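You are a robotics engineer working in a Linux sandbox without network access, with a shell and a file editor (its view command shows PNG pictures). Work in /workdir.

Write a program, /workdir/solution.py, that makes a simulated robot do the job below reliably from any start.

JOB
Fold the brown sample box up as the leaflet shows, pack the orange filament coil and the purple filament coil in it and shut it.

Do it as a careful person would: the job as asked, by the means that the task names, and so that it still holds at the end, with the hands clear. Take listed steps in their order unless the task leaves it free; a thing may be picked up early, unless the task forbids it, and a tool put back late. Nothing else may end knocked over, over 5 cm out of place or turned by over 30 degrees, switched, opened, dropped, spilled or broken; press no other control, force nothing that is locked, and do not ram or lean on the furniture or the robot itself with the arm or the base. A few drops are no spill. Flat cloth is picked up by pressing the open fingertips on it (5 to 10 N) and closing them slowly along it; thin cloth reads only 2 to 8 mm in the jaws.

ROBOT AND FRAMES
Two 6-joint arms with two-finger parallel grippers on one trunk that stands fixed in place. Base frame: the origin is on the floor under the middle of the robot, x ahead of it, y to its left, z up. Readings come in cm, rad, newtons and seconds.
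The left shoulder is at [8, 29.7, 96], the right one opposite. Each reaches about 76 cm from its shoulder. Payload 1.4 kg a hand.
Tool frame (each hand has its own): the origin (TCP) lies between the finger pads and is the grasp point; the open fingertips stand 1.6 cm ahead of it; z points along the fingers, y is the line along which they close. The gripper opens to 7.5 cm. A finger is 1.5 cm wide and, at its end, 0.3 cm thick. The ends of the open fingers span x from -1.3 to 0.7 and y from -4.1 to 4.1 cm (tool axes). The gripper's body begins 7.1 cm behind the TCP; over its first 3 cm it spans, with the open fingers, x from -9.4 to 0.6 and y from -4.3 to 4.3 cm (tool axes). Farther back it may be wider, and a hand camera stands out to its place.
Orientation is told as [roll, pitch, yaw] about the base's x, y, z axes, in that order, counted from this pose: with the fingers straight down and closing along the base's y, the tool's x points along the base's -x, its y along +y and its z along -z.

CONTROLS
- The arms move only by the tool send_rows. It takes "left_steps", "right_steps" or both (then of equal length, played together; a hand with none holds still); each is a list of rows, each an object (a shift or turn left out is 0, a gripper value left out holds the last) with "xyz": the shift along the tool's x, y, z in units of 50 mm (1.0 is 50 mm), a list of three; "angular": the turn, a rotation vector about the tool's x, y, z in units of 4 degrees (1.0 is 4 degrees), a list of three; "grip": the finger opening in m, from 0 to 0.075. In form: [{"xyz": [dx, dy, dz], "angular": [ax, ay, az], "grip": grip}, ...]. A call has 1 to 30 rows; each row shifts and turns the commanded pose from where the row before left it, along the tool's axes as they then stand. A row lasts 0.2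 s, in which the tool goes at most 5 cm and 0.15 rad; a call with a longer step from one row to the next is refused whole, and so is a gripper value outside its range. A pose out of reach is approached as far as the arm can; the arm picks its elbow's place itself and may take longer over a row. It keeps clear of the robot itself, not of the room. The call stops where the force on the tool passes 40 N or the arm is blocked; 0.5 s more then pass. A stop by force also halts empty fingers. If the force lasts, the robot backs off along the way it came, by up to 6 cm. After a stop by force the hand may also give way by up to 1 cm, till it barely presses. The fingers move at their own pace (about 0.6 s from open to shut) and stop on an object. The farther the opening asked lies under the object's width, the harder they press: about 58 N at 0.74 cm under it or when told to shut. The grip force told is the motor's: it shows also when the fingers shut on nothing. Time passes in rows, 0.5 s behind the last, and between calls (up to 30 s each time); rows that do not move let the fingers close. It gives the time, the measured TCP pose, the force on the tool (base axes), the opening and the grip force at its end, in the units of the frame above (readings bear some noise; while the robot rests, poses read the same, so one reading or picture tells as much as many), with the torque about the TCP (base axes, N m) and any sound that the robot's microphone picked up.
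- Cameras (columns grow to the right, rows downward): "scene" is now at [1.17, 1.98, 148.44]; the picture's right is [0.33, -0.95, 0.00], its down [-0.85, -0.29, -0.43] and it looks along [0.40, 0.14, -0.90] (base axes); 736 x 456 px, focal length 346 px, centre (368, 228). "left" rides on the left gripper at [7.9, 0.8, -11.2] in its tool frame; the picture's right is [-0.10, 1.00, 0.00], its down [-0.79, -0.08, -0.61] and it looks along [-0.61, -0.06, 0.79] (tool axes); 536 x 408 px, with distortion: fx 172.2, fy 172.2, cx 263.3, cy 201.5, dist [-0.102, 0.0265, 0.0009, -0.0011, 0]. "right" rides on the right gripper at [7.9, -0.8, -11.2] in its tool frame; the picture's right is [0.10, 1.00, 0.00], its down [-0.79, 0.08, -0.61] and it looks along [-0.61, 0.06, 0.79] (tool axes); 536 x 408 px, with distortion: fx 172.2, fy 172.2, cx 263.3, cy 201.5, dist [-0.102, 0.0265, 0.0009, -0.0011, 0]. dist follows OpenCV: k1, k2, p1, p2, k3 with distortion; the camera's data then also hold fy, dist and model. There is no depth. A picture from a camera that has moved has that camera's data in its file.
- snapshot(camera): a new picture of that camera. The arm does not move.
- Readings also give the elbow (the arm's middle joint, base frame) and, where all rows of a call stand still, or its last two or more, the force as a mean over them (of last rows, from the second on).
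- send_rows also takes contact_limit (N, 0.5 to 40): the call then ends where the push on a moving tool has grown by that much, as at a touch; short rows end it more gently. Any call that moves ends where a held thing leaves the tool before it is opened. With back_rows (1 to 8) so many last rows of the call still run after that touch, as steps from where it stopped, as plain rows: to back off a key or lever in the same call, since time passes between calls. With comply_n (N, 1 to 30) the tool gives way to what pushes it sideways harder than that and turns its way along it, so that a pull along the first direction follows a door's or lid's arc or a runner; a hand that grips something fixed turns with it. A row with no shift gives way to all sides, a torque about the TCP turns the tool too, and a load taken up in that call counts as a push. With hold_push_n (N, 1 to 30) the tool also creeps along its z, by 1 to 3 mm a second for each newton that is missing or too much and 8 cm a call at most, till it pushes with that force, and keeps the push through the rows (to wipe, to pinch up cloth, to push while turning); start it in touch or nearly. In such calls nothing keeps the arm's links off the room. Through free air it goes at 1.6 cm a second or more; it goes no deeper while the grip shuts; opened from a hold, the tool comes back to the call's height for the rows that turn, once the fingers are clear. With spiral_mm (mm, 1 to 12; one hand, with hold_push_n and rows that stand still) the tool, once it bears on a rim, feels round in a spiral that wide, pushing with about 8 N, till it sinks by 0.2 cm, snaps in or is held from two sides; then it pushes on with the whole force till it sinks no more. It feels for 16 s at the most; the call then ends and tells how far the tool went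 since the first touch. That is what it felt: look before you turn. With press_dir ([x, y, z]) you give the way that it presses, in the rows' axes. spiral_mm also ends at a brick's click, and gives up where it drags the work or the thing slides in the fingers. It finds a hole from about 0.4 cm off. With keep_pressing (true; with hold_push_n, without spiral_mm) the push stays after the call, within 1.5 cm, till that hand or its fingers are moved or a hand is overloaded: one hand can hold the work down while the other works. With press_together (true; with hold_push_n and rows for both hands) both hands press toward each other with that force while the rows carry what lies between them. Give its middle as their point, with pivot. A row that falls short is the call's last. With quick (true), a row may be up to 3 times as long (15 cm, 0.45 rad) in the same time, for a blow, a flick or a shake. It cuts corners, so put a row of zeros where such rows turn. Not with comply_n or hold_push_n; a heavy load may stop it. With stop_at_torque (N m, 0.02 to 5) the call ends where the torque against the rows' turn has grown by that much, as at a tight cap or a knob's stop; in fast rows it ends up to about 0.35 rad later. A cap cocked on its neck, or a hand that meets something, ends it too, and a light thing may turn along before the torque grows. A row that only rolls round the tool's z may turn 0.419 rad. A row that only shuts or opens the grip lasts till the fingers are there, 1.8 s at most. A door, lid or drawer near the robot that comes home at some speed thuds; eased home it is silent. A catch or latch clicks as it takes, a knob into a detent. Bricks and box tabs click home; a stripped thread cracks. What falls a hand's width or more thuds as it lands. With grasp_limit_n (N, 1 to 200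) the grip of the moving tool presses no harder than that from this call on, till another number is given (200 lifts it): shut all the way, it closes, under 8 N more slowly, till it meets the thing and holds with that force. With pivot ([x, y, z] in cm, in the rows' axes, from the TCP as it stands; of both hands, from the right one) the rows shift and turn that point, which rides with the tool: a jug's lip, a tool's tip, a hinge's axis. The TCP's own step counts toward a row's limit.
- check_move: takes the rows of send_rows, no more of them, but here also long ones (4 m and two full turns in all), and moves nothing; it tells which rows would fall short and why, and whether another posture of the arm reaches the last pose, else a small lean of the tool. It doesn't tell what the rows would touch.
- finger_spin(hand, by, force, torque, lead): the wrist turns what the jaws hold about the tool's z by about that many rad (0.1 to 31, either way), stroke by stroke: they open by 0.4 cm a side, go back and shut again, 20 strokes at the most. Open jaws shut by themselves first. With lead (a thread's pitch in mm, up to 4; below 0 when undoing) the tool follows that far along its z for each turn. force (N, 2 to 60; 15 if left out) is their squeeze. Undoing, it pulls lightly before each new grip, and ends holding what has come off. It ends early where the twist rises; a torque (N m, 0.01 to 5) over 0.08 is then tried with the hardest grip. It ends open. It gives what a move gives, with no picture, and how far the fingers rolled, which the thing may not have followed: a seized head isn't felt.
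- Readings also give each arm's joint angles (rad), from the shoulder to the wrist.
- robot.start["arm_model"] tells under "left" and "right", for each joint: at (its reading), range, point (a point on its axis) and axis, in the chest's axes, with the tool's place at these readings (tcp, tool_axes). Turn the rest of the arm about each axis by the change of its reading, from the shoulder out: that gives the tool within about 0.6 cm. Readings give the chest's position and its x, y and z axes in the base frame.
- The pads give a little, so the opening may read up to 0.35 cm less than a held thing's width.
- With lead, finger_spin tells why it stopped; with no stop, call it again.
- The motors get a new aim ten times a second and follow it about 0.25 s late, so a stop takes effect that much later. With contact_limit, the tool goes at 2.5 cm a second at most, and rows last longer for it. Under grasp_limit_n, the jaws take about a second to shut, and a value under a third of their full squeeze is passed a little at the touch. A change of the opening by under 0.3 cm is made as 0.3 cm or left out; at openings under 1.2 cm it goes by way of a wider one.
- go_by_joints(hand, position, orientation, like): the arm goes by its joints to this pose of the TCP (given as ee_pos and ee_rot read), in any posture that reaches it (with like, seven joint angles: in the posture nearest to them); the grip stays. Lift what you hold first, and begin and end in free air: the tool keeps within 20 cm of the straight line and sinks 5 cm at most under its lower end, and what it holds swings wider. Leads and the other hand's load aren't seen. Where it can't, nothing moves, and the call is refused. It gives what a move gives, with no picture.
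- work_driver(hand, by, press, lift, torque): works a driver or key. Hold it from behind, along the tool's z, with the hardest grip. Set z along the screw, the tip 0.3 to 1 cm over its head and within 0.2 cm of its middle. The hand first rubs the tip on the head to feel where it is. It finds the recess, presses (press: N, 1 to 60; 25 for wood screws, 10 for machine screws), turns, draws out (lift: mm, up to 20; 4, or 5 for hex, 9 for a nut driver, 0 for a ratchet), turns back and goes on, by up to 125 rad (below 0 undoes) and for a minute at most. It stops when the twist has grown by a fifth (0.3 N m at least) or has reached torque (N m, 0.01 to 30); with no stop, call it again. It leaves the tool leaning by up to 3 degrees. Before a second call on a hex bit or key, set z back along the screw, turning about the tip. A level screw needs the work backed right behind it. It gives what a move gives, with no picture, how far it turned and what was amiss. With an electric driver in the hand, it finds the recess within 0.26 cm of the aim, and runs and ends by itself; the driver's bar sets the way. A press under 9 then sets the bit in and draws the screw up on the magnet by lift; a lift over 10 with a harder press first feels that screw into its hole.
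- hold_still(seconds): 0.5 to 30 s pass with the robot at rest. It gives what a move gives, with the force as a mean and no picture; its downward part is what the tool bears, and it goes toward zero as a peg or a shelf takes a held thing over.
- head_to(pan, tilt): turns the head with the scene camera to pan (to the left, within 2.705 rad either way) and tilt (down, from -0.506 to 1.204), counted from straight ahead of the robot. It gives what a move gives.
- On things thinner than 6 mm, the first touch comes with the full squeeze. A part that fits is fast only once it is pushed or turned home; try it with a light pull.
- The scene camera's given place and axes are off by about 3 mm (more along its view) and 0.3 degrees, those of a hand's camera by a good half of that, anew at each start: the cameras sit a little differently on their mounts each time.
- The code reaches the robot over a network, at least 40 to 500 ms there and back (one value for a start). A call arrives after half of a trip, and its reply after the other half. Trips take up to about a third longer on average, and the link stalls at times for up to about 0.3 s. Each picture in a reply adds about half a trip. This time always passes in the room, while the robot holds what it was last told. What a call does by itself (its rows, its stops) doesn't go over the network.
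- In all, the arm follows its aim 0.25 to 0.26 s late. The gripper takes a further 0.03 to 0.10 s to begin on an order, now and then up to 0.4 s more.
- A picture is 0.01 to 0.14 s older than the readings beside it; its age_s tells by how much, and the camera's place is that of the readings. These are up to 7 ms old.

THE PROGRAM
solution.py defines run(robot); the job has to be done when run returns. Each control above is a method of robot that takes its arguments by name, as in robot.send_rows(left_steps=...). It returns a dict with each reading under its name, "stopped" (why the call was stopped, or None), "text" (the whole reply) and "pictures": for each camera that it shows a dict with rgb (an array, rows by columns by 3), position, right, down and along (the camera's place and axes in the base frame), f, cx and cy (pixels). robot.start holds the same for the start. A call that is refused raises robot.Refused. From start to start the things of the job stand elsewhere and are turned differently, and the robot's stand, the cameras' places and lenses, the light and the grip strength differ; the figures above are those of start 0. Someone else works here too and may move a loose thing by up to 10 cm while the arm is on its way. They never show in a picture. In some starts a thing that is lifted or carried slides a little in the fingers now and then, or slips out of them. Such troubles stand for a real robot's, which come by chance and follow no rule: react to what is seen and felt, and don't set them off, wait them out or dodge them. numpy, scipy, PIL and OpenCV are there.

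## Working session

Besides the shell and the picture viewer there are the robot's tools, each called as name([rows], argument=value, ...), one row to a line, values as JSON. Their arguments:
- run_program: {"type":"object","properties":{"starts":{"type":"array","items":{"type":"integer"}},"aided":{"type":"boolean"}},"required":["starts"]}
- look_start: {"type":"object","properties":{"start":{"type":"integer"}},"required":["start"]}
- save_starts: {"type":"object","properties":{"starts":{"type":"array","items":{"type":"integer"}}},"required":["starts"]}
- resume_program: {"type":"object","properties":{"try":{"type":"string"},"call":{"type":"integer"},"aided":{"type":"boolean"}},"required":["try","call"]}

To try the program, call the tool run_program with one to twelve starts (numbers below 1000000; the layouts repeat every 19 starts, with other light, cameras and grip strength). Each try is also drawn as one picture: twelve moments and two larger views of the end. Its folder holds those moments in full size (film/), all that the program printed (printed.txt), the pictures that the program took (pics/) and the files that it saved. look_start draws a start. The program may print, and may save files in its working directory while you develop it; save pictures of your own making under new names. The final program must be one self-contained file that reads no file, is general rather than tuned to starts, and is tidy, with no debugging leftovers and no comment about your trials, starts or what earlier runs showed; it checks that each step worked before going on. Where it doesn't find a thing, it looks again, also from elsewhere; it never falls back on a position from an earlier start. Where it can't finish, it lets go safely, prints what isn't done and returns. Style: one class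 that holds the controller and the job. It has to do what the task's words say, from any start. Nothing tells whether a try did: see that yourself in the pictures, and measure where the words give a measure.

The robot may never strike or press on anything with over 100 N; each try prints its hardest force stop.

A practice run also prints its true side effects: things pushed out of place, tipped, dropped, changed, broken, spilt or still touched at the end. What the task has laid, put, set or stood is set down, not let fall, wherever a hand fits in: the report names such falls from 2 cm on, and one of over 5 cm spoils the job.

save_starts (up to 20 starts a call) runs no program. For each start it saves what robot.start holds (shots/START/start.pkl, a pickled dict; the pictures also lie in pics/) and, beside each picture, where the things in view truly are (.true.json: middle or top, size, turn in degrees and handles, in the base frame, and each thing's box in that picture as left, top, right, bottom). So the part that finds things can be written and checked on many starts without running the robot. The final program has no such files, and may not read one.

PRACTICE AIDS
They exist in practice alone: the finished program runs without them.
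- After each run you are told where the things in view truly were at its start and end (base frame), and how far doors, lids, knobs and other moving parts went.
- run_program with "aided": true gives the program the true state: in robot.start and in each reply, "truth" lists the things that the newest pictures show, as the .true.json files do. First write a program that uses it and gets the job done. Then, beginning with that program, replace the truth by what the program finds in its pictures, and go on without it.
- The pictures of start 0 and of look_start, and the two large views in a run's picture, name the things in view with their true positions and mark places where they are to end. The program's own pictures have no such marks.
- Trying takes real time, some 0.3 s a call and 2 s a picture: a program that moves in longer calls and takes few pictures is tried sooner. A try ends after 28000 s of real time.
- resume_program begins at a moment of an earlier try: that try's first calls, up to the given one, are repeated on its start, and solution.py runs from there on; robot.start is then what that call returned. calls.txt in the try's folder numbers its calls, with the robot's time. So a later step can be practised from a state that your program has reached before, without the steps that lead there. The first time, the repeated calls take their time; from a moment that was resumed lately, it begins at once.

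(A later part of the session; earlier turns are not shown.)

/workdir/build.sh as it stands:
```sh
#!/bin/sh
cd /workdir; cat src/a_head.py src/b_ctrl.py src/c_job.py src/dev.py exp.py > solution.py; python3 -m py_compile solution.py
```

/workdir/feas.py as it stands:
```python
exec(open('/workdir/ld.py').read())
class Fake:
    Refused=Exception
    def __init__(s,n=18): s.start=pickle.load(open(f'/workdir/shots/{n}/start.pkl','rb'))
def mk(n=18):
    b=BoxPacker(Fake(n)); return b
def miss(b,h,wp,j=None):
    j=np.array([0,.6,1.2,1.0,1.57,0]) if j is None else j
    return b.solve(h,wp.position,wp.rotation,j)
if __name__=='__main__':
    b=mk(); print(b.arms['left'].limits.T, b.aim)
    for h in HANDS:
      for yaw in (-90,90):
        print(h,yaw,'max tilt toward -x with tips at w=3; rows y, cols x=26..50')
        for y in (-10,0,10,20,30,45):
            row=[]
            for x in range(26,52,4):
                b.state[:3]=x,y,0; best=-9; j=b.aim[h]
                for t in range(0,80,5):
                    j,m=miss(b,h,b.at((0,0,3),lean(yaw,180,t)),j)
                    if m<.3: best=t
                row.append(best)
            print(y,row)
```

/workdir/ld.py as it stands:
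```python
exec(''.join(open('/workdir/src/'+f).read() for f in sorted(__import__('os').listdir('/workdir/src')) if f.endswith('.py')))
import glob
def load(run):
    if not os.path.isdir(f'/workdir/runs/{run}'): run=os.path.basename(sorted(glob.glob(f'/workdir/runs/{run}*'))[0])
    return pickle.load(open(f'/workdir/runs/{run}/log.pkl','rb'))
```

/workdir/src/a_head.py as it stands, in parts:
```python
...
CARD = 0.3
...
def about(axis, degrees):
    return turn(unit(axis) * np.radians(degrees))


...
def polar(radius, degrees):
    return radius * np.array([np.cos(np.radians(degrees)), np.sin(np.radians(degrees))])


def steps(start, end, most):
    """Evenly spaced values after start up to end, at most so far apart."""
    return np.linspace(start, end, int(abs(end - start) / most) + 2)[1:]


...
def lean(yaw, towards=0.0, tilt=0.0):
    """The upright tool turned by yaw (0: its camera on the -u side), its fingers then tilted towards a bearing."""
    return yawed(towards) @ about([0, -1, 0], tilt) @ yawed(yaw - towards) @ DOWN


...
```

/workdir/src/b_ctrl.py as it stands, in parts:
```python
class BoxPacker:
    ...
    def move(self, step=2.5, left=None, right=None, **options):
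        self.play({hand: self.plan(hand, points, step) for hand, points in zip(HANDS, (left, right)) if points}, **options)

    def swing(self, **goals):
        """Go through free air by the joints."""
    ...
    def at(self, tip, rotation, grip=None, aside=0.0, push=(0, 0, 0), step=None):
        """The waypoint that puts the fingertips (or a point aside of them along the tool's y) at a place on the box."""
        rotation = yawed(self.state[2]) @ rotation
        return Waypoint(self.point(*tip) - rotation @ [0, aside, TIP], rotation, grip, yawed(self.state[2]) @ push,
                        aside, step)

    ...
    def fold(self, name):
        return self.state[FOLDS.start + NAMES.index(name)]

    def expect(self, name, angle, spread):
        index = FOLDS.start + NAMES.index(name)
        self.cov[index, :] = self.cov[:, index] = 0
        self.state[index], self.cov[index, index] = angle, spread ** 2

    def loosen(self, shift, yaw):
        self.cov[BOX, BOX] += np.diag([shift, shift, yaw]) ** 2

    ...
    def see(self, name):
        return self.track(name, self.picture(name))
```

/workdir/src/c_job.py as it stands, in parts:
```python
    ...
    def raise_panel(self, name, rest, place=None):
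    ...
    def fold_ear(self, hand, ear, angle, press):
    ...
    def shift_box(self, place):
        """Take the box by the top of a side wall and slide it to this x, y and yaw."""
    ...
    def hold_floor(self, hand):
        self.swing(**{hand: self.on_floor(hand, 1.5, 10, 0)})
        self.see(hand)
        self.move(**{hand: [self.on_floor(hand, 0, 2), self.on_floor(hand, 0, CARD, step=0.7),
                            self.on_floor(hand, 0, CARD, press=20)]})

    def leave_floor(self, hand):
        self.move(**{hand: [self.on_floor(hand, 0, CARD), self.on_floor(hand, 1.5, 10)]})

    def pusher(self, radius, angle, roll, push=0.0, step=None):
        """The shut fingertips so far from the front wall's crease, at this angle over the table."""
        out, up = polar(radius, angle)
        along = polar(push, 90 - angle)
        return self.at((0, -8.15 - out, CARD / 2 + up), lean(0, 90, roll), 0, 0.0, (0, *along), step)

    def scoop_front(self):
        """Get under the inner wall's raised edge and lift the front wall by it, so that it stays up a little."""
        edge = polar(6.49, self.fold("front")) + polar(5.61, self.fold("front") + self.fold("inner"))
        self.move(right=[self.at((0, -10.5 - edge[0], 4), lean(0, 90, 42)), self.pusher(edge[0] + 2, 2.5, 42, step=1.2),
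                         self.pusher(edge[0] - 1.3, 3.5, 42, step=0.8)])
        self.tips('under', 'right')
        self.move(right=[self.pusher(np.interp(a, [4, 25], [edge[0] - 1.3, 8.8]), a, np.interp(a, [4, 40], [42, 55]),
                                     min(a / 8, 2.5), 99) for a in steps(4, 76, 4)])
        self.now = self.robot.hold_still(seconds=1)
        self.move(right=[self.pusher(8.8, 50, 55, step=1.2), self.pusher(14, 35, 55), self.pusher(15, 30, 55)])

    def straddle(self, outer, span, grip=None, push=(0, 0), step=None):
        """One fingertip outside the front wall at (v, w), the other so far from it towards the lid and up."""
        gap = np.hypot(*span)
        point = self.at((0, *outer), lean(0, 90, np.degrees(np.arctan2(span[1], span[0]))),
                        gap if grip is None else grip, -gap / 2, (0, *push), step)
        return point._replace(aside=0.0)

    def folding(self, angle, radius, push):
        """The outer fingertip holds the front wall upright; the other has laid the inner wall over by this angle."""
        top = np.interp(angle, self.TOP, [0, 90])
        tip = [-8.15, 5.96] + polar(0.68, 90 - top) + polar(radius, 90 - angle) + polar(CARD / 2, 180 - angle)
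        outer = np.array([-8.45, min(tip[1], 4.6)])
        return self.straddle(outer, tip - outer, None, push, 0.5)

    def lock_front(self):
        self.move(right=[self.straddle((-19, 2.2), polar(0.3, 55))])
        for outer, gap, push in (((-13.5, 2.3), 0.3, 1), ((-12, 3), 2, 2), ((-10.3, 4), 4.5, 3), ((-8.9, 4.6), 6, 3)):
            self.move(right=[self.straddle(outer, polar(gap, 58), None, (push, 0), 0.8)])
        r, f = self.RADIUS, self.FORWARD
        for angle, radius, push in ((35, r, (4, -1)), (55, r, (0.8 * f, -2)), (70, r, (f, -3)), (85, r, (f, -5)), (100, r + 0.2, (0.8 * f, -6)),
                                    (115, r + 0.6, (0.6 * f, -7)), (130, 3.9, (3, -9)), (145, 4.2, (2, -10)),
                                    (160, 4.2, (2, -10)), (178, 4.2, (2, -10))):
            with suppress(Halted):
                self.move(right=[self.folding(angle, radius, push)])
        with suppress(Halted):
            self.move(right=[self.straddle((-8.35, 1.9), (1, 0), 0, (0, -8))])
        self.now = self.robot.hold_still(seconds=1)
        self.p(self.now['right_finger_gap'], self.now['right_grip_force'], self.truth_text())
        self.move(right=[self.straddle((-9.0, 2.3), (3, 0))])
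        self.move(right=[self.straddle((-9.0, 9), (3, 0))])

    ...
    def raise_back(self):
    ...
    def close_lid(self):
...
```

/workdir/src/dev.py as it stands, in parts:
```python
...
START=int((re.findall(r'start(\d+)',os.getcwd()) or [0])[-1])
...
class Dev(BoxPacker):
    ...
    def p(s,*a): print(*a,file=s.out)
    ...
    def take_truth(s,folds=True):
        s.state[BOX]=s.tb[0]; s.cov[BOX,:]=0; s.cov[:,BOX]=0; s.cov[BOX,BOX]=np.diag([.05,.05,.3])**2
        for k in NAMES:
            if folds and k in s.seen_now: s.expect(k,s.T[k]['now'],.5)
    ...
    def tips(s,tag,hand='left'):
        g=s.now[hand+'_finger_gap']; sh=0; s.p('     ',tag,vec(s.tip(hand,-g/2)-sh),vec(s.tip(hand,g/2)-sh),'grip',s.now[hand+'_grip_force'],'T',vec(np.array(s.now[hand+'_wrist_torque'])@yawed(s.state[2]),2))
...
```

```bash
cd /workdir; python3 tr.py 025_start16 128 150 s| cut -c1-150 | head -26; echo; python3 tr.py 025_start35 138 250 st| cut -c1-150 | head -120
```

```text
#128 R(0,-13.4,2.4) d(0,0,-0.1) F(0,-2,3) g0.2
#129 R(0,-11.5,3.9) d(-0.1,-0.3,-0.6) F(3,-3,-4) g2.0 front=54
#130 R(0,-9.1,5.9) d(0.1,0.4,-0.1) F(0,-2,-2) g4.5 EnF=90 EfF=90 front=90
#131 R(0,-7.3,7.1) d(0,0.5,0.3) F(0,0,-5) g5.9 top=4 inner=40
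#132 R(0,-7.6,6.8) d(0,0.3,0.1) F(2,-2,4) g4.8 top=0 inner=34
#133 R(0,-7.2,6.5) d(-0.1,0.5,0) F(0,-4,-2) g4.5 EnF=104 EfF=100 top=6 inner=48
#134 R(0,-6.9,6.2) d(-0.1,0.7,0.1) F(0,-5,-1) g4.5 EnF=114 EfF=105 top=9 inner=57 front=93
#135 R(0,-6.7,5.8) d(-0.1,0.8,0.2) F(-5,-8,4) g4.2 Sn=79 EnF=120 EfF=112 top=12 inner=66
#136 R(0,-6.6,5.3) d(-0.1,1.0,0.5) F(-4,-9,6) g4.2 EfF=119 inner=72
#137 R(0,-6.4,4.8) d(0.1,1.3,1.4) F(-4,-9,11) g4.1 EfF=124 top=15 front=96
#138 R(0,-6.4,3.8) d(0.1,1.3,2.4) F(-4,-9,16) g4.1 EnF=123
#139 R(0,-6.7,2.7) d(0.1,1.5,3.4) F(2,-2,27) g3.8 top=11 inner=76
#140 R(0,-7.2,2.1) d(0.1,1.4,4.0) F(0,0,27) g2.8
#141 R(0,-7.8,1.8) d(0.4,1.5,4.5) F(0,0,24) g1.6 EnF=127 EfF=129
#142 R(0,-7.9,1.9) d(0.3,1.1,4.5) F(0,-1,21) g0.0 Sn=75 EnF=121 inner=66
0.0 41.1
#144 R(0,-7.5,2.3) d(0.3,-0.2,4.4) F(-5,-7,9) g3.0 Sn=72 EnF=127 Sf=76 EfF=137
#145 R(0,-7.5,9.0) d(0.4,-0.4,0.7) F(-2,-5,-1) g3.0 EnF=87 EfF=87 top=0 inner=45 front=83
#146 L(1.0,4.0,10.0) d(0.2,0,-0.1) F(-1,-1,-2) g0.0 front=80 box(38.0,9.7,-0.4)

#138 R(0,-13.4,2.4) d(0,0.1,0) F(0,-2,2) g0.2
#139 R(0,-11.5,3.9) d(0,0,-0.4) F(2,-2,-4) g2.0 front=59
#140 R(0,-9.1,5.9) d(0,0.1,-0.5) F(0,-3,-3) g4.4 Sn=80 EnF=90 EfF=90 top=3 front=90
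#141 R(0,-7.3,7.1) d(0.1,0.3,0.1) F(0,-2,-2) g6.0 EnF=96 EfF=95 top=8 inner=28
#142 R(0,-7.7,6.6) d(0,0.4,0.4) F(1,-2,5) g4.2 top=4 inner=23
#143 R(0,-7.4,6.3) d(-0.1,0.5,0.3) F(0,-3,-2) g3.9 EnF=106 EfF=104 top=10 inner=31 front=93
#144 R(0,-7.2,6.1) d(0,0.6,0.2) F(1,-4,-2) g3.9 EnF=119 EfF=114 top=14 inner=38
#145 R(0,-7.0,5.8) d(0,0.9,0.4) F(-1,-5,2) g3.6 Sn=74 EnF=125 EfF=134 top=21 inner=41 front=97
#146 R(0,-6.9,5.4) d(-0.1,0.9,0.5) F(-4,-8,6) g3.6 Sf=75 top=30
#147 R(0,-6.7,4.9) d(0,0.8,1.3) F(-5,-10,10) g3.6
#148 R(0,-6.4,3.8) d(0,0.5,2.6) F(-4,-10,18) g3.9 EnF=129
#149 R(0,-6.7,2.7) d(0,0.9,3.4) F(-1,-4,24) g3.5 top=33
#150 R(0,-7.2,2.1) d(0.1,1.7,4.0) F(1,-1,26) g2.5 EnF=132
#151 R(0,-7.8,1.8) d(0.3,2.4,4.4) F(0,1,23) g1.4 EnF=135 top=41 inner=33
#152 R(0,-7.9,1.9) d(0.3,2.1,4.2) F(1,3,20) g0.0 EnF=139 EfF=139 top=44 inner=30 front=100
0.0 40.9
#154 R(0,-7.5,2.3) d(0.3,2.4,4.4) F(-5,-6,7) g3.0 EnF=127 EfF=126 top=48 inner=33 front=92
#155 R(0,-7.5,9.0) d(-0.2,0.4,0.1) F(-1,-2,-1) g3.0 Sn=71 EnF=89 EfF=87 top=32 inner=28 front=83
#156 L(1.0,4.0,10.0) d(0.3,-0.1,0) F(-1,-2,-2) g0.0 EnF=86
#157 see r 0.49 err(-0.3,-0.2,-0.5) top:89/31 inner:89/27 Sn:90/72 Sf:89/73
#158 R(0,-20.0,14.0) d(0.1,0.5,-0.2) F(5,3,1) g0.0 EnF=82 EfF=83 top=24 inner=21 front=57
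#159 L(0.3,32.1,8.8) d(-0.5,-0.2,0) F(-6,-2,0) g7.5
#160 L(0,28.3,4.0) d(-0.7,0,-0.4) F(-1,0,1) g7.5
#161 see l 0.60 err(-0.2,-0.2,-0.7) front:84/57 top:89/24 inner:89/21 Sn:90/72 EnF:89/82 Sf:88/73 EfF:89/83
#162 L(0,31.4,0.2) d(0.3,0.1,-0.2) F(-1,3,15) g4.8
#163 L(0,29.0,0.3) d(0.4,-0.4,-0.3) F(-3,4,20) g4.3 flap=47
#164 L(0,28.3,5.5) d(-0.5,0.2,-0.1) F(-4,-2,0) g7.5 flap=19
#165 see l 0.60 err(-0.1,0.0,0.0) front:84/56 top:89/23 inner:89/21 flap:11/19 Sn:90/72 EnF:89/82 Sf:88/73 EfF:89/82
#166 L(0,31.3,0.2) d(0.2,0.1,-0.2) F(-1,2,15) g4.8
TEXT stopped in row 10 (left hand): the held thing left the tool; CMD=MEAS
#167 L(0.3,28.9,0.3) d(0,0,0) F(0,-2,5) g4.2 flap=53
#168 L(0,28.3,5.5) d(-0.4,0.1,-0.4) F(-5,-3,1) g7.5 flap=23
#170 see l 0.61 err(0.2,0.0,0.0) front:84/55 top:89/23 inner:88/21 Sn:90/72 EnF:89/81 Sf:87/73 EfF:89/82
#171 L(0,29.1,3.1) d(0,0.4,0.3) F(5,3,3) g0.6 flap=76 box(38.0,8.7,-1.1)
#172 L(0,27.3,2.3) d(-0.1,-0.4,0.2) F(-5,1,7) g0.2 front=54 flap=130 box(38.2,9.1,-0.7)
#174 L(0,25.8,6.3) d(-0.2,-0.1,0) F(-1,1,-2) g7.5 flap=72 box(38.6,9.8,0)
#175 see l 0.57 err(0.0,-0.1,0.3) front:84/54 top:89/23 inner:88/21 Sn:90/72 EnF:89/81 Sf:87/73 EfF:89/82
#176 L(0,23.9,0.4) d(0,-0.3,-0.5) F(-3,5,23) g4.6 flap=120
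#177 L(0,25.1,0.4) d(0,0.3,-0.1) F(-3,-2,21) g2.4 flap=172
#179 L(0,23.9,6.4) d(-0.1,-0.1,0) F(0,0,-2) g7.5 EfB=80 flap=99 box(38.8,11.4,0)
#180 see l 0.61 err(0.0,-0.1,0.3) front:84/54 top:89/23 inner:88/21 Sn:90/72 EnF:89/81 Sf:86/73 EfF:89/82
#181 L(0,23.5,0.4) d(0,-0.4,-0.5) F(-5,4,26) g4.9 flap=120
#182 L(0,24.8,0.4) d(-0.1,0.1,-0.1) F(-3,-2,22) g2.6 flap=172
#184 L(0,23.5,6.4) d(-0.1,-0.1,0.1) F(-1,0,-2) g7.5 flap=103 box(38.9,12.9,0)
#185 see l 0.52 err(0.1,0.0,0.2) front:84/53 top:88/23 inner:88/20 Sn:90/72 EnF:89/81 Sf:86/73 EfF:89/82
#186 L(0,26.3,9.0) d(-0.3,-0.1,0.3) F(-7,-3,1) g7.5
#187 L(-10.0,23.0,8.9) d(0.2,-0.1,0) F(3,0,0) g7.5
#188 L(-6.2,23.0,4.0) d(-0.8,-0.3,-0.5) F(0,1,2) g7.5
#189 see l 0.56 err(0.0,-0.1,-0.1) front:84/53 top:88/23 inner:88/20 Sn:90/72 EnF:89/81 Sf:86/73 EfF:89/82
#190 L(-9.3,23.0,0.2) d(-0.7,-0.4,-0.1) F(-2,0,19) g5.0
TEXT stopped in row 13 (left hand): the held thing left the tool; CMD=MEAS
#191 L(-6.8,22.7,0.3) d(0,0,0) F(1,-1,3) g4.1 Wn=49
#192 L(-6.3,23.0,5.5) d(-0.3,-0.3,-0.5) F(3,-1,0) g7.5 Wn=21
#194 see l 0.59 err(-0.1,-0.2,0.1) front:84/53 top:88/23 inner:88/20 Sn:90/72 Wn:13/21 EnF:89/80 Sf:86/73 EfF:89/81
#195 L(-9.2,23.0,0.2) d(-0.8,-0.3,-0.1) F(0,-1,17) g4.7
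TEXT stopped in row 10 (left hand): the held thing left the tool; CMD=MEAS
#196 L(-7.0,22.7,0.4) d(0,0,0) F(2,-1,4) g4.0 Wn=57
#197 L(-6.3,23.0,5.5) d(0.3,-0.1,-0.3) F(4,-1,-1) g7.5 Wn=25
#199 see l 0.59 err(-0.1,-0.1,0.2) front:84/53 top:88/23 inner:88/20 Sn:90/72 EnF:89/80 Sf:86/73 EfF:89/81
#200 L(-7.1,23.0,3.3) d(0.1,-0.1,0.2) F(-3,1,8) g0.2 Wn=89 box(39.6,13.2,1.4)
#201 L(-5.0,23.0,2.4) d(0.8,-0.1,0.1) F(-5,1,7) g0.2 Wn=128
#203 L(-3.7,23.0,6.3) d(0,0.1,0.3) F(0,-1,-2) g7.5 Wn=72 box(37.8,13.1,1.1)
#204 see l 0.65 err(-0.1,-0.1,0.2) front:84/53 top:88/23 inner:88/20 Sn:90/72 EnF:89/80 Sf:86/73 EfF:89/81
#205 L(-2.0,23.0,0.4) d(0,-0.1,-0.6) F(-6,2,25) g4.5 Wn=116
#206 L(-3.2,23.0,0.6) d(-0.5,-0.1,-0.1) F(4,1,20) g2.5 Wn=162
#208 L(-2.0,23.0,6.5) d(-0.1,0.2,0.2) F(0,0,-3) g7.5 Wn=93
#209 see l 0.61 err(-0.2,-0.1,-0.3) front:84/53 top:88/23 inner:88/20 Sn:90/72 EnF:89/80 Sf:86/73 EfF:89/81
#210 L(-4.2,23.0,9.0) d(-0.5,0.1,0.2) F(2,0,0) g7.5
#211 L(10.0,23.0,8.9) d(-0.6,0.1,0.1) F(-7,0,0) g7.5
#212 L(6.2,23.0,4.0) d(-0.6,0.1,-0.3) F(0,1,1) g7.5
#213 see l 0.58 err(0.0,-0.1,-0.3) front:84/53 top:88/23 inner:88/20 Sn:90/72 EnF:89/80 Sf:86/73 EfF:89/81
#214 L(9.3,23.0,0.2) d(0,-0.2,-0.2) F(4,2,16) g4.9
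#215 L(6.9,23.0,0.3) d(-2.0,-0.1,-1.1) F(-1,-2,26) g4.5 Wf=47 box(37.4,12.8,2.5)
TEXT stopped in row 2 (left hand): the force on the tool passed its limit at 40 N (the readings are from after the stop); CMD=MEAS
#216 L(5.1,23.0,-0.6) d(0,0,0) F(-1,0,5) g4.9 Wf=16
#217 L(7.8,23.0,10.8) d(-0.4,0,-1.0) F(0,-1,-4) g7.5
#219 see l 0.50 err(0.2,0.1,1.7) front:84/52 top:88/23 inner:88/20 Sn:90/72 EnF:89/80 Sf:85/73 Wf:7/16 EfF:89/81
#220 L(9.3,23.0,0.2) d(0.4,-0.3,-0.1) F(3,-1,15) g4.8 Wf=20
#221 L(6.9,23.0,0.3) d(-1.6,-0.5,-1.1) F(-3,0,24) g4.3 Wf=66 box(36.9,12.5,4.6)
#222 L(6.3,23.0,5.5) d(-0.1,-0.2,0) F(-6,-1,0) g7.5 Wf=30
#223 see l 0.56 err(0.1,-0.1,0.1) front:84/52 top:88/23 inner:88/20 Sn:90/72 EnF:89/80 Sf:85/73 Wf:25/30 EfF:89/81
#224 L(7.0,23.0,3.1) d(0.2,-0.1,-0.4) F(5,1,2) g0.3 Wf=88
#225 L(5.1,23.0,2.3) d(-1.2,0.1,-0.7) F(-4,0,9) g0.3 Wf=128 box(36.0,12.5,4.2)
#227 L(3.7,23.0,6.3) d(-0.2,0,-0.2) F(-1,-1,-3) g7.5 Wf=71 box(37.9,12.1,3.9)
#228 see l 0.62 err(0.0,-0.1,0.1) front:84/52 top:88/22 inner:88/20 Sn:90/72 EnF:89/80 Sf:85/73 EfF:89/81
#229 L(2.1,23.0,0.4) d(-1.6,-0.2,-1.0) F(3,2,25) g4.3 Wf=124
#230 L(3.4,23.0,0.6) d(-0.6,0,-0.5) F(1,0,19) g2.4 Wf=172
#232 L(2.2,23.0,6.5) d(0.2,0.2,0.1) F(-2,-1,-2) g7.5 Wf=97
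#233 see l 0.62 err(-0.1,-0.1,-0.4) front:84/52 top:88/22 inner:88/20 Sn:90/72 EnF:89/80 Sf:85/73 EfF:89/81
#234 L(4.2,23.0,9.0) d(0.3,0.2,0.1) F(-6,-1,0) g7.5
#235 L(-0.2,27.1,8.9) d(0.1,0,-0.2) F(5,-1,0) g4.5
#236 see l 0.66 err(-0.1,-0.1,-0.3) front:84/52 top:88/22 inner:88/20 Sn:90/72 EnF:89/80 Sf:85/73 EfF:89/81
#238 R(0.7,-4.2,9.8) d(0,-0.2,0) F(0,0,2) g0.0 front=72 box(37.5,15.5,4.4)
#239 see r 0.42 err(0.1,-3.5,-0.5) front:84/72 top:88/26 inner:88/22 Sn:90/72 EnF:89/83 Sf:85/73 EfF:89/83
TEXT stopped in row 13 (right hand): the arm was blocked (hand on something outside); CMD=MEAS
#240 R(3.2,1.1,6.9) d(0,0,0) F(-1,-2,3) g0.0 Sn=76 EnF=116 EfF=116 top=38 inner=37 front=95 box(39.3,18.6,5.8)
Traceback (most recent call last):
File "solution.py", line 1011, in run
try: experiment(d)
File "solution.py", line 1039, in experiment
d.raise_back()
~~~~~~~~~~~~^^
File "solution.py", line 858, in raise_back
self.hold_floor("right")
~~~~~~~~~~~~~~~^^^^^^^^^
File "solution.py", line 789, in hold_floor
self.move(**{hand: [self.on_floor(hand, 0, 2), self.on_floor(hand, 0, CARD, step=0.7),
~~~~~~~~~^^^^^^^^^^^^^^^^^^^^^^^^^^^^^^^^^^^^^^^^^^^^^^^^^^^^^^^^^^^^^^^^^^^^^^^^^^^^^
File "solution.py", line 430, in move
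self.play({hand: self.plan(hand, points, step) for hand, points in zip(HANDS, (left, right)) if points}, **options)
~~~~~~~~~^^^^^^^^^^^^^^^^^^^^^^^^^^^^^^^^^^^^^^^^^^^^^^^^^^^^^^^^^^^^^^^^^^^^^^^^^^^^^^^^^^^^^^^^^^^^^^^^^^^^^^^^^^
File "solution.py", line 968, in play
if ok: raise ok
File "solution.py", line 961, in play
try: BoxPacker.play(s,plans,**kw); ok=None
File "solution.py", line 419, in play
raise Halted(self.now["stopped"] or "out of reach")
<run_path>.Halted: stopped in row 13 (right hand): the arm was blocked (hand on something outside); the commanded pose is now the measured one
```

```bash
cd /workdir; python3 - <<'E'
c=open('src/c_job.py').read()
i=c.index("    def pusher"); j=c.index("    def straddle")
c=c[:i]+'''    def crease_top(self):
        """The left hand holds the front wall flat while the right one pushes the inner wall over close to its foot,
        which bends the wall's top rather than the inner wall."""
        def holding(back, height, press=0.0, step=None):
            return self.at((-3, -12 + back, height), lean(0, -90, 38), 0, 0.0, (0, 0, -press), step)

        def pushing(radius, angle, force=0.0, step=None):
            out, up = polar(radius, angle)
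            return self.at((-3, -13.96 - out, CARD / 2 + up), lean(0, 90, 55), 0, 0.0, (0, *polar(force, 70 - angle)), step)

        self.swing(left=holding(5, 10), right=pushing(12, 30))
        self.see("left")
        self.see("right")
        self.move(left=[holding(1, 2), holding(0, CARD, step=0.5), holding(0, CARD, 22)])
        self.move(right=[pushing(9, 6, step=1.5), pushing(5, 11, step=1), pushing(self.RADIUS + 0.2, 23, 3, 0.5)])
        for angle in (35, 50, 65, 80, 95, 110):
            self.move(right=[pushing(self.RADIUS + angle / 300, angle, self.FORCE, 0.3)])
        self.now = self.robot.hold_still(seconds=2)
        self.move(right=[pushing(3, 70, step=0.6), pushing(5, 35, step=1), pushing(10, 25)])
        self.move(left=[holding(0, CARD), holding(5, 10)])
        self.expect("top", 46, 4)
        self.expect("inner", 26, 8)
        self.loosen(0.4, 1.5)
        self.see("right")

    def on_inner(self, front, roll, radius, grip, lift=0.0, step=None):
        """The jaws across the inner wall, which stands on the front wall's end and leans by roll towards the lid."""
        out, up = polar(5.81, front) + polar(0.68, front + 45) + polar(radius, 90 + roll)
        return self.at((-1, -8.15 - out, CARD / 2 + up), lean(0, -90, roll) @ about([0, 1, 0], -12), grip,
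                       0.0, (0, 0, lift), step)

    def lift_front(self):
        """Lift the front wall by the inner wall, so that it stays up a little."""
        start = self.fold("top") + self.fold("inner") - 90
        self.move(right=[self.on_inner(0, start, 7.5, 4.5), self.on_inner(0, start, 3.6, 4.5, step=1.2),
                         self.on_inner(0, start, 3.6, 0.3), self.on_inner(0, start, 3.6, 0)])
        self.tips('clamped','right')
        self.move(right=[self.on_inner(a, np.interp(a, [0, 30, 56], [start, 5, 16]), 3.6, 0, 3, 99) for a in steps(0, 56, 4)])
        self.now = self.robot.hold_still(seconds=1.5)
        self.move(right=[self.on_inner(a, np.interp(a, [28, 56], [3, 16]), 3.6, 0, 0, 99) for a in steps(56, 28, 6)]
                  + [self.on_inner(27, 3, 3.6, 4.5), self.on_inner(27, 3, 8, 4.5)])

'''+c[j:]
c=c.replace("top = np.interp(angle, self.TOP, [0, 90])","top = np.interp(angle, [70, 135], [45, 85])")
i=c.index("    def lock_front"); j=c.index("        self.now = self.robot.hold_still(seconds=1)\n        self.p(")
c=c[:i]+'''    def lock_front(self):
        self.swing(right=self.straddle((-20, 9), polar(0.3, 55)))
        self.move(right=[self.straddle((-17, 1.3), polar(0.3, 55))])
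        for outer, gap, push in (((-12.6, 1.5), 0.3, 1), ((-11.8, 3), 2, 2), ((-10.3, 4), 4, 2), ((-8.9, 4.6), 5.5, 2)):
            self.move(right=[self.straddle(outer, polar(gap, 55), None, (push, 0), 0.8)])
        for angle, push in ((75, (2, -1)), (100, (2, -3)), (115, (2, -5)), (130, (2, -7)), (145, (2, -8)), (160, (2, -8)), (178, (2, -8))):
            with suppress(Halted):
                self.move(right=[self.folding(angle, 4.2, push)])
        with suppress(Halted):
            self.move(right=[self.straddle((-8.35, 1.9), (1, 0), 0, (0, -8))])
'''+c[j:]
open('src/c_job.py','w').write(c)
E
cat > exp.py <<'E'
def calib(d):
    for k in range(2):
        d.swing(left=d.at((-3,12+3*k,10-4*k),lean(-10-40*k,-30,15+20*k),0)); d.see('left')
def experiment(d):
    flap,wing,d.RADIUS,d.FORCE={16:(100,90,2.3,9),35:(100,90,1.8,11),54:(82,90,2.3,12)}[START]
    d.take_truth(); d.swing(right=d.at((-8,-45,22),lean(0),0)); calib(d)
    d.raise_panel(('side',-1),86,(38,16,0))
    d.raise_panel(('side',1),86)
    d.raise_panel('inner',25)
    d.swing(left=d.at((0,10,14),lean(0),0))
    for k in range(2):
        d.swing(right=d.at((-3,-20-3*k,12-3*k),lean(30+30*k,60,10+15*k),7.5)); d.see('right')
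    d.crease_top()
    d.swing(right=d.at((-8,-40,16),lean(0),0))
    for ear in (('ear',1,1),('ear',-1,1),('ear',-1,-1)): d.fold_ear('left',ear,148,9)
    d.shift_box((38,9,0))
    d.swing(left=d.at((0,16,14),lean(0),0))
    d.fold_ear('right',('ear',1,-1),148,9)
    d.swing(right=d.on_inner(0,-20,10,4.5)); d.see('right')
    d.hold_floor('left'); d.lift_front()
    d.expect('front',27,6); d.expect('inner',d.fold('inner'),5); d.see('right')
    d.lock_front(); d.leave_floor('left')
    if d.T['front']['now']<85: return
    for k in ('front','top','inner',('side',1),('side',-1),('ear',1,-1),('ear',-1,-1)): d.expect(k,89,2)
    d.see('right'); d.swing(right=d.at((0,-20,14),lean(0),0))
    d.raise_panel('flap',flap)
    d.raise_panel(('wing',-1),wing)
    d.raise_panel(('wing',1),wing)
    d.shift_box((38,9,0))
    d.raise_back()
    d.close_lid()
    d.now=d.robot.hold_still(seconds=3); d.see('scene')
E
./build.sh; python3 - <<'E'
exec(open('/workdir/feas.py').read().split("if __name__")[0])
b=mk(16)
b.state[:3]=38,16,0; j=None
print(miss(b,'left',b.at((-3,-12,.3),lean(0,-90,38)))[1],miss(b,'left',b.at((-3,-7,10),lean(0,-90,38)))[1],[miss(b,'right',b.at((-3,v,w),lean(0,90,55)))[1] for v,w in ((-24,6),(-23,1),(-13,2.6))])
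b.state[:3]=38,9,0
print([round(miss(b,'right',b.on_inner(a,r,q,0))[1],2) for a,r,q in ((0,-17,3.6),(56,16,3.6),(27,3,8))])
E
```

```text
0.0001890314591790559 0.0007053593582508658 [np.float64(3.662757023755418e-05), np.float64(0.0014450874861127096), np.float64(0.00581024742028241)]
[np.float64(0.0), np.float64(0.0), np.float64(0.0)]
```

run_program(starts=[16,35,54], aided=true)

```text
start 16: the program ran to its end; ended at 371 s after 160 calls; force stops 1, the hardest at 40 N; side effects: sample box inner is still touched; picture: runs/026_start16/film.png
truly, at the start (base frame, cm): brown sample box middle [38.9, 18.0, 74.1], turned 15.0 degrees; orange filament coil middle [33.9, -20.4, 74.8], turned -92.0 degrees; brown sample box inside top [38.9, 18.2, 74.3], turned 15.0 degrees; purple filament coil middle [50.0, -16.6, 74.8], turned 62.0 degrees; brown sample box left side middle [28.7, 15.3, 74.1], turned to -0.0 degrees (shut 90.0, open 0.0); brown sample box left front ear middle [31.5, 4.9, 74.1], turned to -0.0 degrees (shut 90.0, open 0.0); brown sample box left back ear middle [26.0, 25.7, 74.1], turned to 0.0 degrees (shut 90.0, open 0.0); brown sample box front wall middle [41.7, 7.3, 74.1], turned to -0.0 degrees (shut 90.0, open 0.0); brown sample box back wall middle [36.1, 28.7, 74.1], turned to -0.0 degrees (shut 90.0, open 0.0); brown sample box wall top middle [42.6, 4.2, 74.1], turned to -0.0 degrees (shut 90.0, open 0.0); brown sample box inner wall middle [43.4, 1.1, 74.1], turned to -0.0 degrees (shut 90.0, open 0.0); brown sample box right side middle [49.1, 20.7, 74.1], turned to -0.0 degrees (shut 90.0, open 0.0); brown sample box right front ear middle [51.9, 10.3, 74.1], turned to -0.0 degrees (shut 90.0, open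 0.0); brown sample box right back ear middle [46.4, 31.1, 74.1], turned to 0.0 degrees (shut 90.0, open 0.0); brown sample box left lid wing middle [24.2, 36.9, 74.1], turned to 0.0 degrees (shut 90.0, open 0.0); brown sample box lid middle [33.4, 38.9, 74.1], turned to -0.0 degrees (shut 90.0, open 0.0)
truly, at the end (base frame, cm): brown sample box middle [39.7, 10.9, 74.1], turned -4.0 degrees; orange filament coil middle [33.9, -20.4, 74.8], turned -92.0 degrees; brown sample box inside top [39.7, 11.1, 74.3], turned -4.0 degrees; purple filament coil middle [50.0, -16.6, 74.8], turned 62.0 degrees; brown sample box inner wall middle [39.3, 4.6, 82.2], turned to 62.8 degrees (shut 90.0, open 0.0); brown sample box wall top middle [39.1, 2.2, 80.3], turned to -0.4 degrees (shut 90.0, open 0.0); brown sample box front wall middle [39.1, 2.5, 77.1], turned to 84.7 degrees (shut 90.0, open 0.0); brown sample box right front ear middle [47.3, 3.0, 78.2], turned to 97.4 degrees (shut 90.0, open 0.0); brown sample box left front ear middle [31.1, 4.0, 78.2], turned to 97.4 degrees (shut 90.0, open 0.0); brown sample box right back ear middle [48.3, 18.7, 78.2], turned to 80.8 degrees (shut 90.0, open 0.0); brown sample box left back ear middle [32.0, 19.8, 78.2], turned to 78.0 degrees (shut 90.0, open 0.0); brown sample box back wall middle [40.3, 21.9, 74.2], turned to 0.1 degrees (shut 90.0, open 0.0); brown sample box right side middle [49.6, 10.3, 76.0], turned to 38.2 degrees (shut 90.0, open 0.0); brown sample box left side middle [29.7, 11.5, 76.0], turned to 38.1 degrees (shut 90.0, open 0.0); brown sample box lid middle [41.0, 32.5, 74.2], turned to -0.1 degrees (shut 90.0, open 0.0); brown sample box right lid wing middle [50.4, 32.2, 74.2], turned to 0.2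 degrees (shut 90.0, open 0.0)
truly, parts that move: brown sample box left side turns from 90 (shut) to 0 (open) degrees: -0 at the start, -0 to 139.9 on the way, 38.1 at the end; brown sample box left front ear turns from 90 (shut) to 0 (open) degrees: -0 at the start, -10.6 to 158.4 on the way, 97.4 at the end; brown sample box left back ear turns from 90 (shut) to 0 (open) degrees: 0 at the start, -10.6 to 145.8 on the way, 78 at the end; brown sample box front wall turns from 90 (shut) to 0 (open) degrees: -0 at the start, -0.2 to 135.8 on the way, 84.7 at the end; brown sample box back wall turns from 90 (shut) to 0 (open) degrees: -0 at the start, -2 to 0.5 on the way, 0.1 at the end; brown sample box wall top turns from 90 (shut) to 0 (open) degrees: -0 at the start, -0.6 to 13.8 on the way, -0.4 at the end; brown sample box inner wall turns from 90 (shut) to 0 (open) degrees: -0 at the start, -0.2 to 131.8 on the way, 62.8 at the end; brown sample box right side turns from 90 (shut) to 0 (open) degrees: -0 at the start, -0 to 139.6 on the way, 38.2 at the end

start 35: the program ran to its end; ended at 286 s after 143 calls; force stops 2, the hardest at 54 N; side effects: none; picture: runs/026_start35/film.png
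truly, at the start (base frame, cm): brown sample box middle [38.9, 18.0, 74.1], turned 15.0 degrees; orange filament coil middle [33.9, -20.4, 74.8], turned -92.0 degrees; brown sample box inside top [38.9, 18.2, 74.3], turned 15.0 degrees; purple filament coil middle [50.0, -16.6, 74.8], turned 62.0 degrees; brown sample box left side middle [28.7, 15.3, 74.1], turned to -0.0 degrees (shut 90.0, open 0.0); brown sample box back wall middle [36.1, 28.7, 74.1], turned to -0.0 degrees (shut 90.0, open 0.0); brown sample box left back ear middle [26.0, 25.7, 74.1], turned to 0.0 degrees (shut 90.0, open 0.0); brown sample box right side middle [49.1, 20.7, 74.1], turned to -0.0 degrees (shut 90.0, open 0.0); brown sample box front wall middle [41.7, 7.3, 74.1], turned to -0.0 degrees (shut 90.0, open 0.0); brown sample box left front ear middle [31.5, 4.9, 74.1], turned to -0.0 degrees (shut 90.0, open 0.0); brown sample box right back ear middle [46.4, 31.1, 74.1], turned to 0.0 degrees (shut 90.0, open 0.0); brown sample box lid middle [33.4, 38.9, 74.1], turned to -0.0 degrees (shut 90.0, open 0.0); brown sample box left lid wing middle [24.2, 36.9, 74.1], turned to 0.0 degrees (shut 90.0, open 0.0); brown sample box wall top middle [42.6, 4.2, 74.1], turned to -0.0 degrees (shut 90.0, open 0.0); brown sample box right front ear middle [51.9, 10.3, 74.1], turned to -0.0 degrees (shut 90.0, open 0.0); brown sample box inner wall middle [43.4, 1.1, 74.1], turned to -0.0 degrees (shut 90.0, open 0.0)
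truly, at the end (base frame, cm): brown sample box middle [41.9, 18.7, 74.1], turned 14.0 degrees; orange filament coil middle [33.9, -20.4, 74.8], turned -92.0 degrees; brown sample box inside top [41.9, 18.9, 74.3], turned 14.0 degrees; purple filament coil middle [50.0, -16.6, 74.8], turned 62.0 degrees; brown sample box left back ear middle [29.2, 26.7, 74.7], turned to -0.7 degrees (shut 90.0, open 0.0); brown sample box left side middle [31.7, 16.2, 74.7], turned to 11.4 degrees (shut 90.0, open 0.0); brown sample box left lid wing middle [27.5, 37.8, 74.2], turned to 0.0 degrees (shut 90.0, open 0.0); brown sample box back wall middle [39.3, 29.5, 74.2], turned to 0.0 degrees (shut 90.0, open 0.0); brown sample box lid middle [36.8, 39.7, 74.2], turned to -0.0 degrees (shut 90.0, open 0.0); brown sample box right back ear middle [44.9, 27.9, 77.4], turned to 82.2 degrees (shut 90.0, open 0.0); brown sample box left front ear middle [34.3, 5.8, 74.7], turned to -0.2 degrees (shut 90.0, open 0.0); brown sample box right side middle [49.7, 20.6, 77.0], turned to 83.3 degrees (shut 90.0, open 0.0); brown sample box front wall middle [44.6, 8.0, 74.2], turned to 0.0 degrees (shut 90.0, open 0.0); brown sample box lid flap middle [34.4, 49.5, 74.2], turned to 0.1 degrees (shut 90.0, open 0.0); brown sample box right lid wing middle [45.9, 42.3, 74.2], turned to 0.2 degrees (shut 90.0, open 0.0); brown sample box wall top middle [45.3, 4.9, 74.3], turned to 22.4 degrees (shut 90.0, open 0.0)
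truly, parts that move: brown sample box left side turns from 90 (shut) to 0 (open) degrees: -0 at the start, -0 to 27.2 on the way, 11.4 at the end; brown sample box back wall turns from 90 (shut) to 0 (open) degrees: -0 at the start, -0.2 to 0.2 on the way, 0 at the end; brown sample box left back ear turns from 90 (shut) to 0 (open) degrees: 0 at the start, -0.7 to 0.2 on the way, -0.7 at the end; brown sample box right side turns from 90 (shut) to 0 (open) degrees: -0 at the start, -0 to 141.2 on the way, 83.3 at the end; brown sample box front wall turns from 90 (shut) to 0 (open) degrees: -0 at the start, -0.3 to 0.9 on the way, 0 at the end; brown sample box left front ear turns from 90 (shut) to 0 (open) degrees: -0 at the start, -0.3 to -0 on the way, -0.2 at the end; brown sample box right back ear turns from 90 (shut) to 0 (open) degrees: 0 at the start, -10.2 to 146.9 on the way, 82.2 at the end; brown sample box lid turns from 90 (shut) to 0 (open) degrees: -0 at the start, -0.3 to -0 on the way, -0 at the end
EXCEPTION

start 54: the program ran to its end; ended at 408 s after 174 calls; force stops 2, the hardest at 40 N; side effects: none; picture: runs/026_start54/film.png
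truly, at the start (base frame, cm): brown sample box middle [38.9, 18.0, 74.1], turned 15.0 degrees; orange filament coil middle [33.9, -20.5, 74.8], turned -92.0 degrees; brown sample box inside top [38.9, 18.2, 74.3], turned 15.0 degrees; purple filament coil middle [50.0, -16.6, 74.8], turned 62.0 degrees; brown sample box left side middle [28.7, 15.3, 74.1], turned to -0.0 degrees (shut 90.0, open 0.0); brown sample box back wall middle [36.1, 28.7, 74.1], turned to -0.0 degrees (shut 90.0, open 0.0); brown sample box left back ear middle [26.0, 25.7, 74.1], turned to 0.0 degrees (shut 90.0, open 0.0); brown sample box right side middle [49.1, 20.7, 74.1], turned to -0.0 degrees (shut 90.0, open 0.0); brown sample box front wall middle [41.8, 7.3, 74.1], turned to -0.0 degrees (shut 90.0, open 0.0); brown sample box left front ear middle [31.5, 4.9, 74.1], turned to -0.0 degrees (shut 90.0, open 0.0); brown sample box right back ear middle [46.4, 31.1, 74.1], turned to 0.0 degrees (shut 90.0, open 0.0); brown sample box lid middle [33.4, 38.9, 74.1], turned to -0.0 degrees (shut 90.0, open 0.0); brown sample box left lid wing middle [24.2, 36.9, 74.1], turned to 0.0 degrees (shut 90.0, open 0.0); brown sample box wall top middle [42.6, 4.2, 74.1], turned to -0.0 degrees (shut 90.0, open 0.0); brown sample box right front ear middle [51.9, 10.3, 74.1], turned to -0.0 degrees (shut 90.0, open 0.0); brown sample box right lid wing middle [42.5, 41.7, 74.1], turned to 0.0 degrees (shut 90.0, open 0.0)
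truly, at the end (base frame, cm): brown sample box middle [38.7, 9.7, 74.1], turned -4.0 degrees; orange filament coil middle [33.9, -20.5, 74.8], turned -92.0 degrees; brown sample box inside top [38.7, 9.9, 74.3], turned -4.0 degrees; purple filament coil middle [50.0, -16.6, 74.8], turned 62.0 degrees; brown sample box left front ear middle [33.1, 1.8, 77.4], turned to 82.5 degrees (shut 90.0, open 0.0); brown sample box right front ear middle [43.7, 0.2, 77.5], turned to 62.8 degrees (shut 90.0, open 0.0); brown sample box right back ear middle [44.5, 17.6, 77.5], turned to 81.9 degrees (shut 90.0, open 0.0); brown sample box front wall middle [38.0, -1.4, 74.2], turned to 0.1 degrees (shut 90.0, open 0.0); brown sample box left back ear middle [34.1, 18.3, 77.4], turned to 81.5 degrees (shut 90.0, open 0.0); brown sample box wall top middle [37.7, -4.6, 74.2], turned to -1.2 degrees (shut 90.0, open 0.0); brown sample box inner wall middle [37.6, -7.4, 75.7], turned to 32.9 degrees (shut 90.0, open 0.0); brown sample box right side middle [46.8, 9.2, 77.0], turned to 79.8 degrees (shut 90.0, open 0.0); brown sample box left side middle [30.7, 10.2, 77.0], turned to 83.3 degrees (shut 90.0, open 0.0); brown sample box back wall middle [39.4, 20.7, 74.2], turned to 0.0 degrees (shut 90.0, open 0.0); brown sample box lid middle [40.1, 31.3, 74.2], turned to -0.0 degrees (shut 90.0, open 0.0); brown sample box right lid wing middle [49.5, 31.0, 74.2], turned to 0.4 degrees (shut 90.0, open 0.0)
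truly, parts that move: brown sample box left side turns from 90 (shut) to 0 (open) degrees: -0 at the start, -0 to 141 on the way, 83.3 at the end; brown sample box back wall turns from 90 (shut) to 0 (open) degrees: -0 at the start, -1.8 to 0.4 on the way, 0 at the end; brown sample box left back ear turns from 90 (shut) to 0 (open) degrees: 0 at the start, -12.9 to 145.9 on the way, 81.5 at the end; brown sample box right side turns from 90 (shut) to 0 (open) degrees: -0 at the start, -0 to 139 on the way, 79.8 at the end; brown sample box front wall turns from 90 (shut) to 0 (open) degrees: -0 at the start, -0.8 to 2 on the way, 0.1 at the end; brown sample box left front ear turns from 90 (shut) to 0 (open) degrees: -0 at the start, -12.9 to 147.3 on the way, 82.5 at the end; brown sample box right back ear turns from 90 (shut) to 0 (open) degrees: 0 at the start, -8.7 to 146.4 on the way, 81.9 at the end; brown sample box lid turns from 90 (shut) to 0 (open) degrees: -0 at the start, -0.6 to 0.3 on the way, -0 at the end
```

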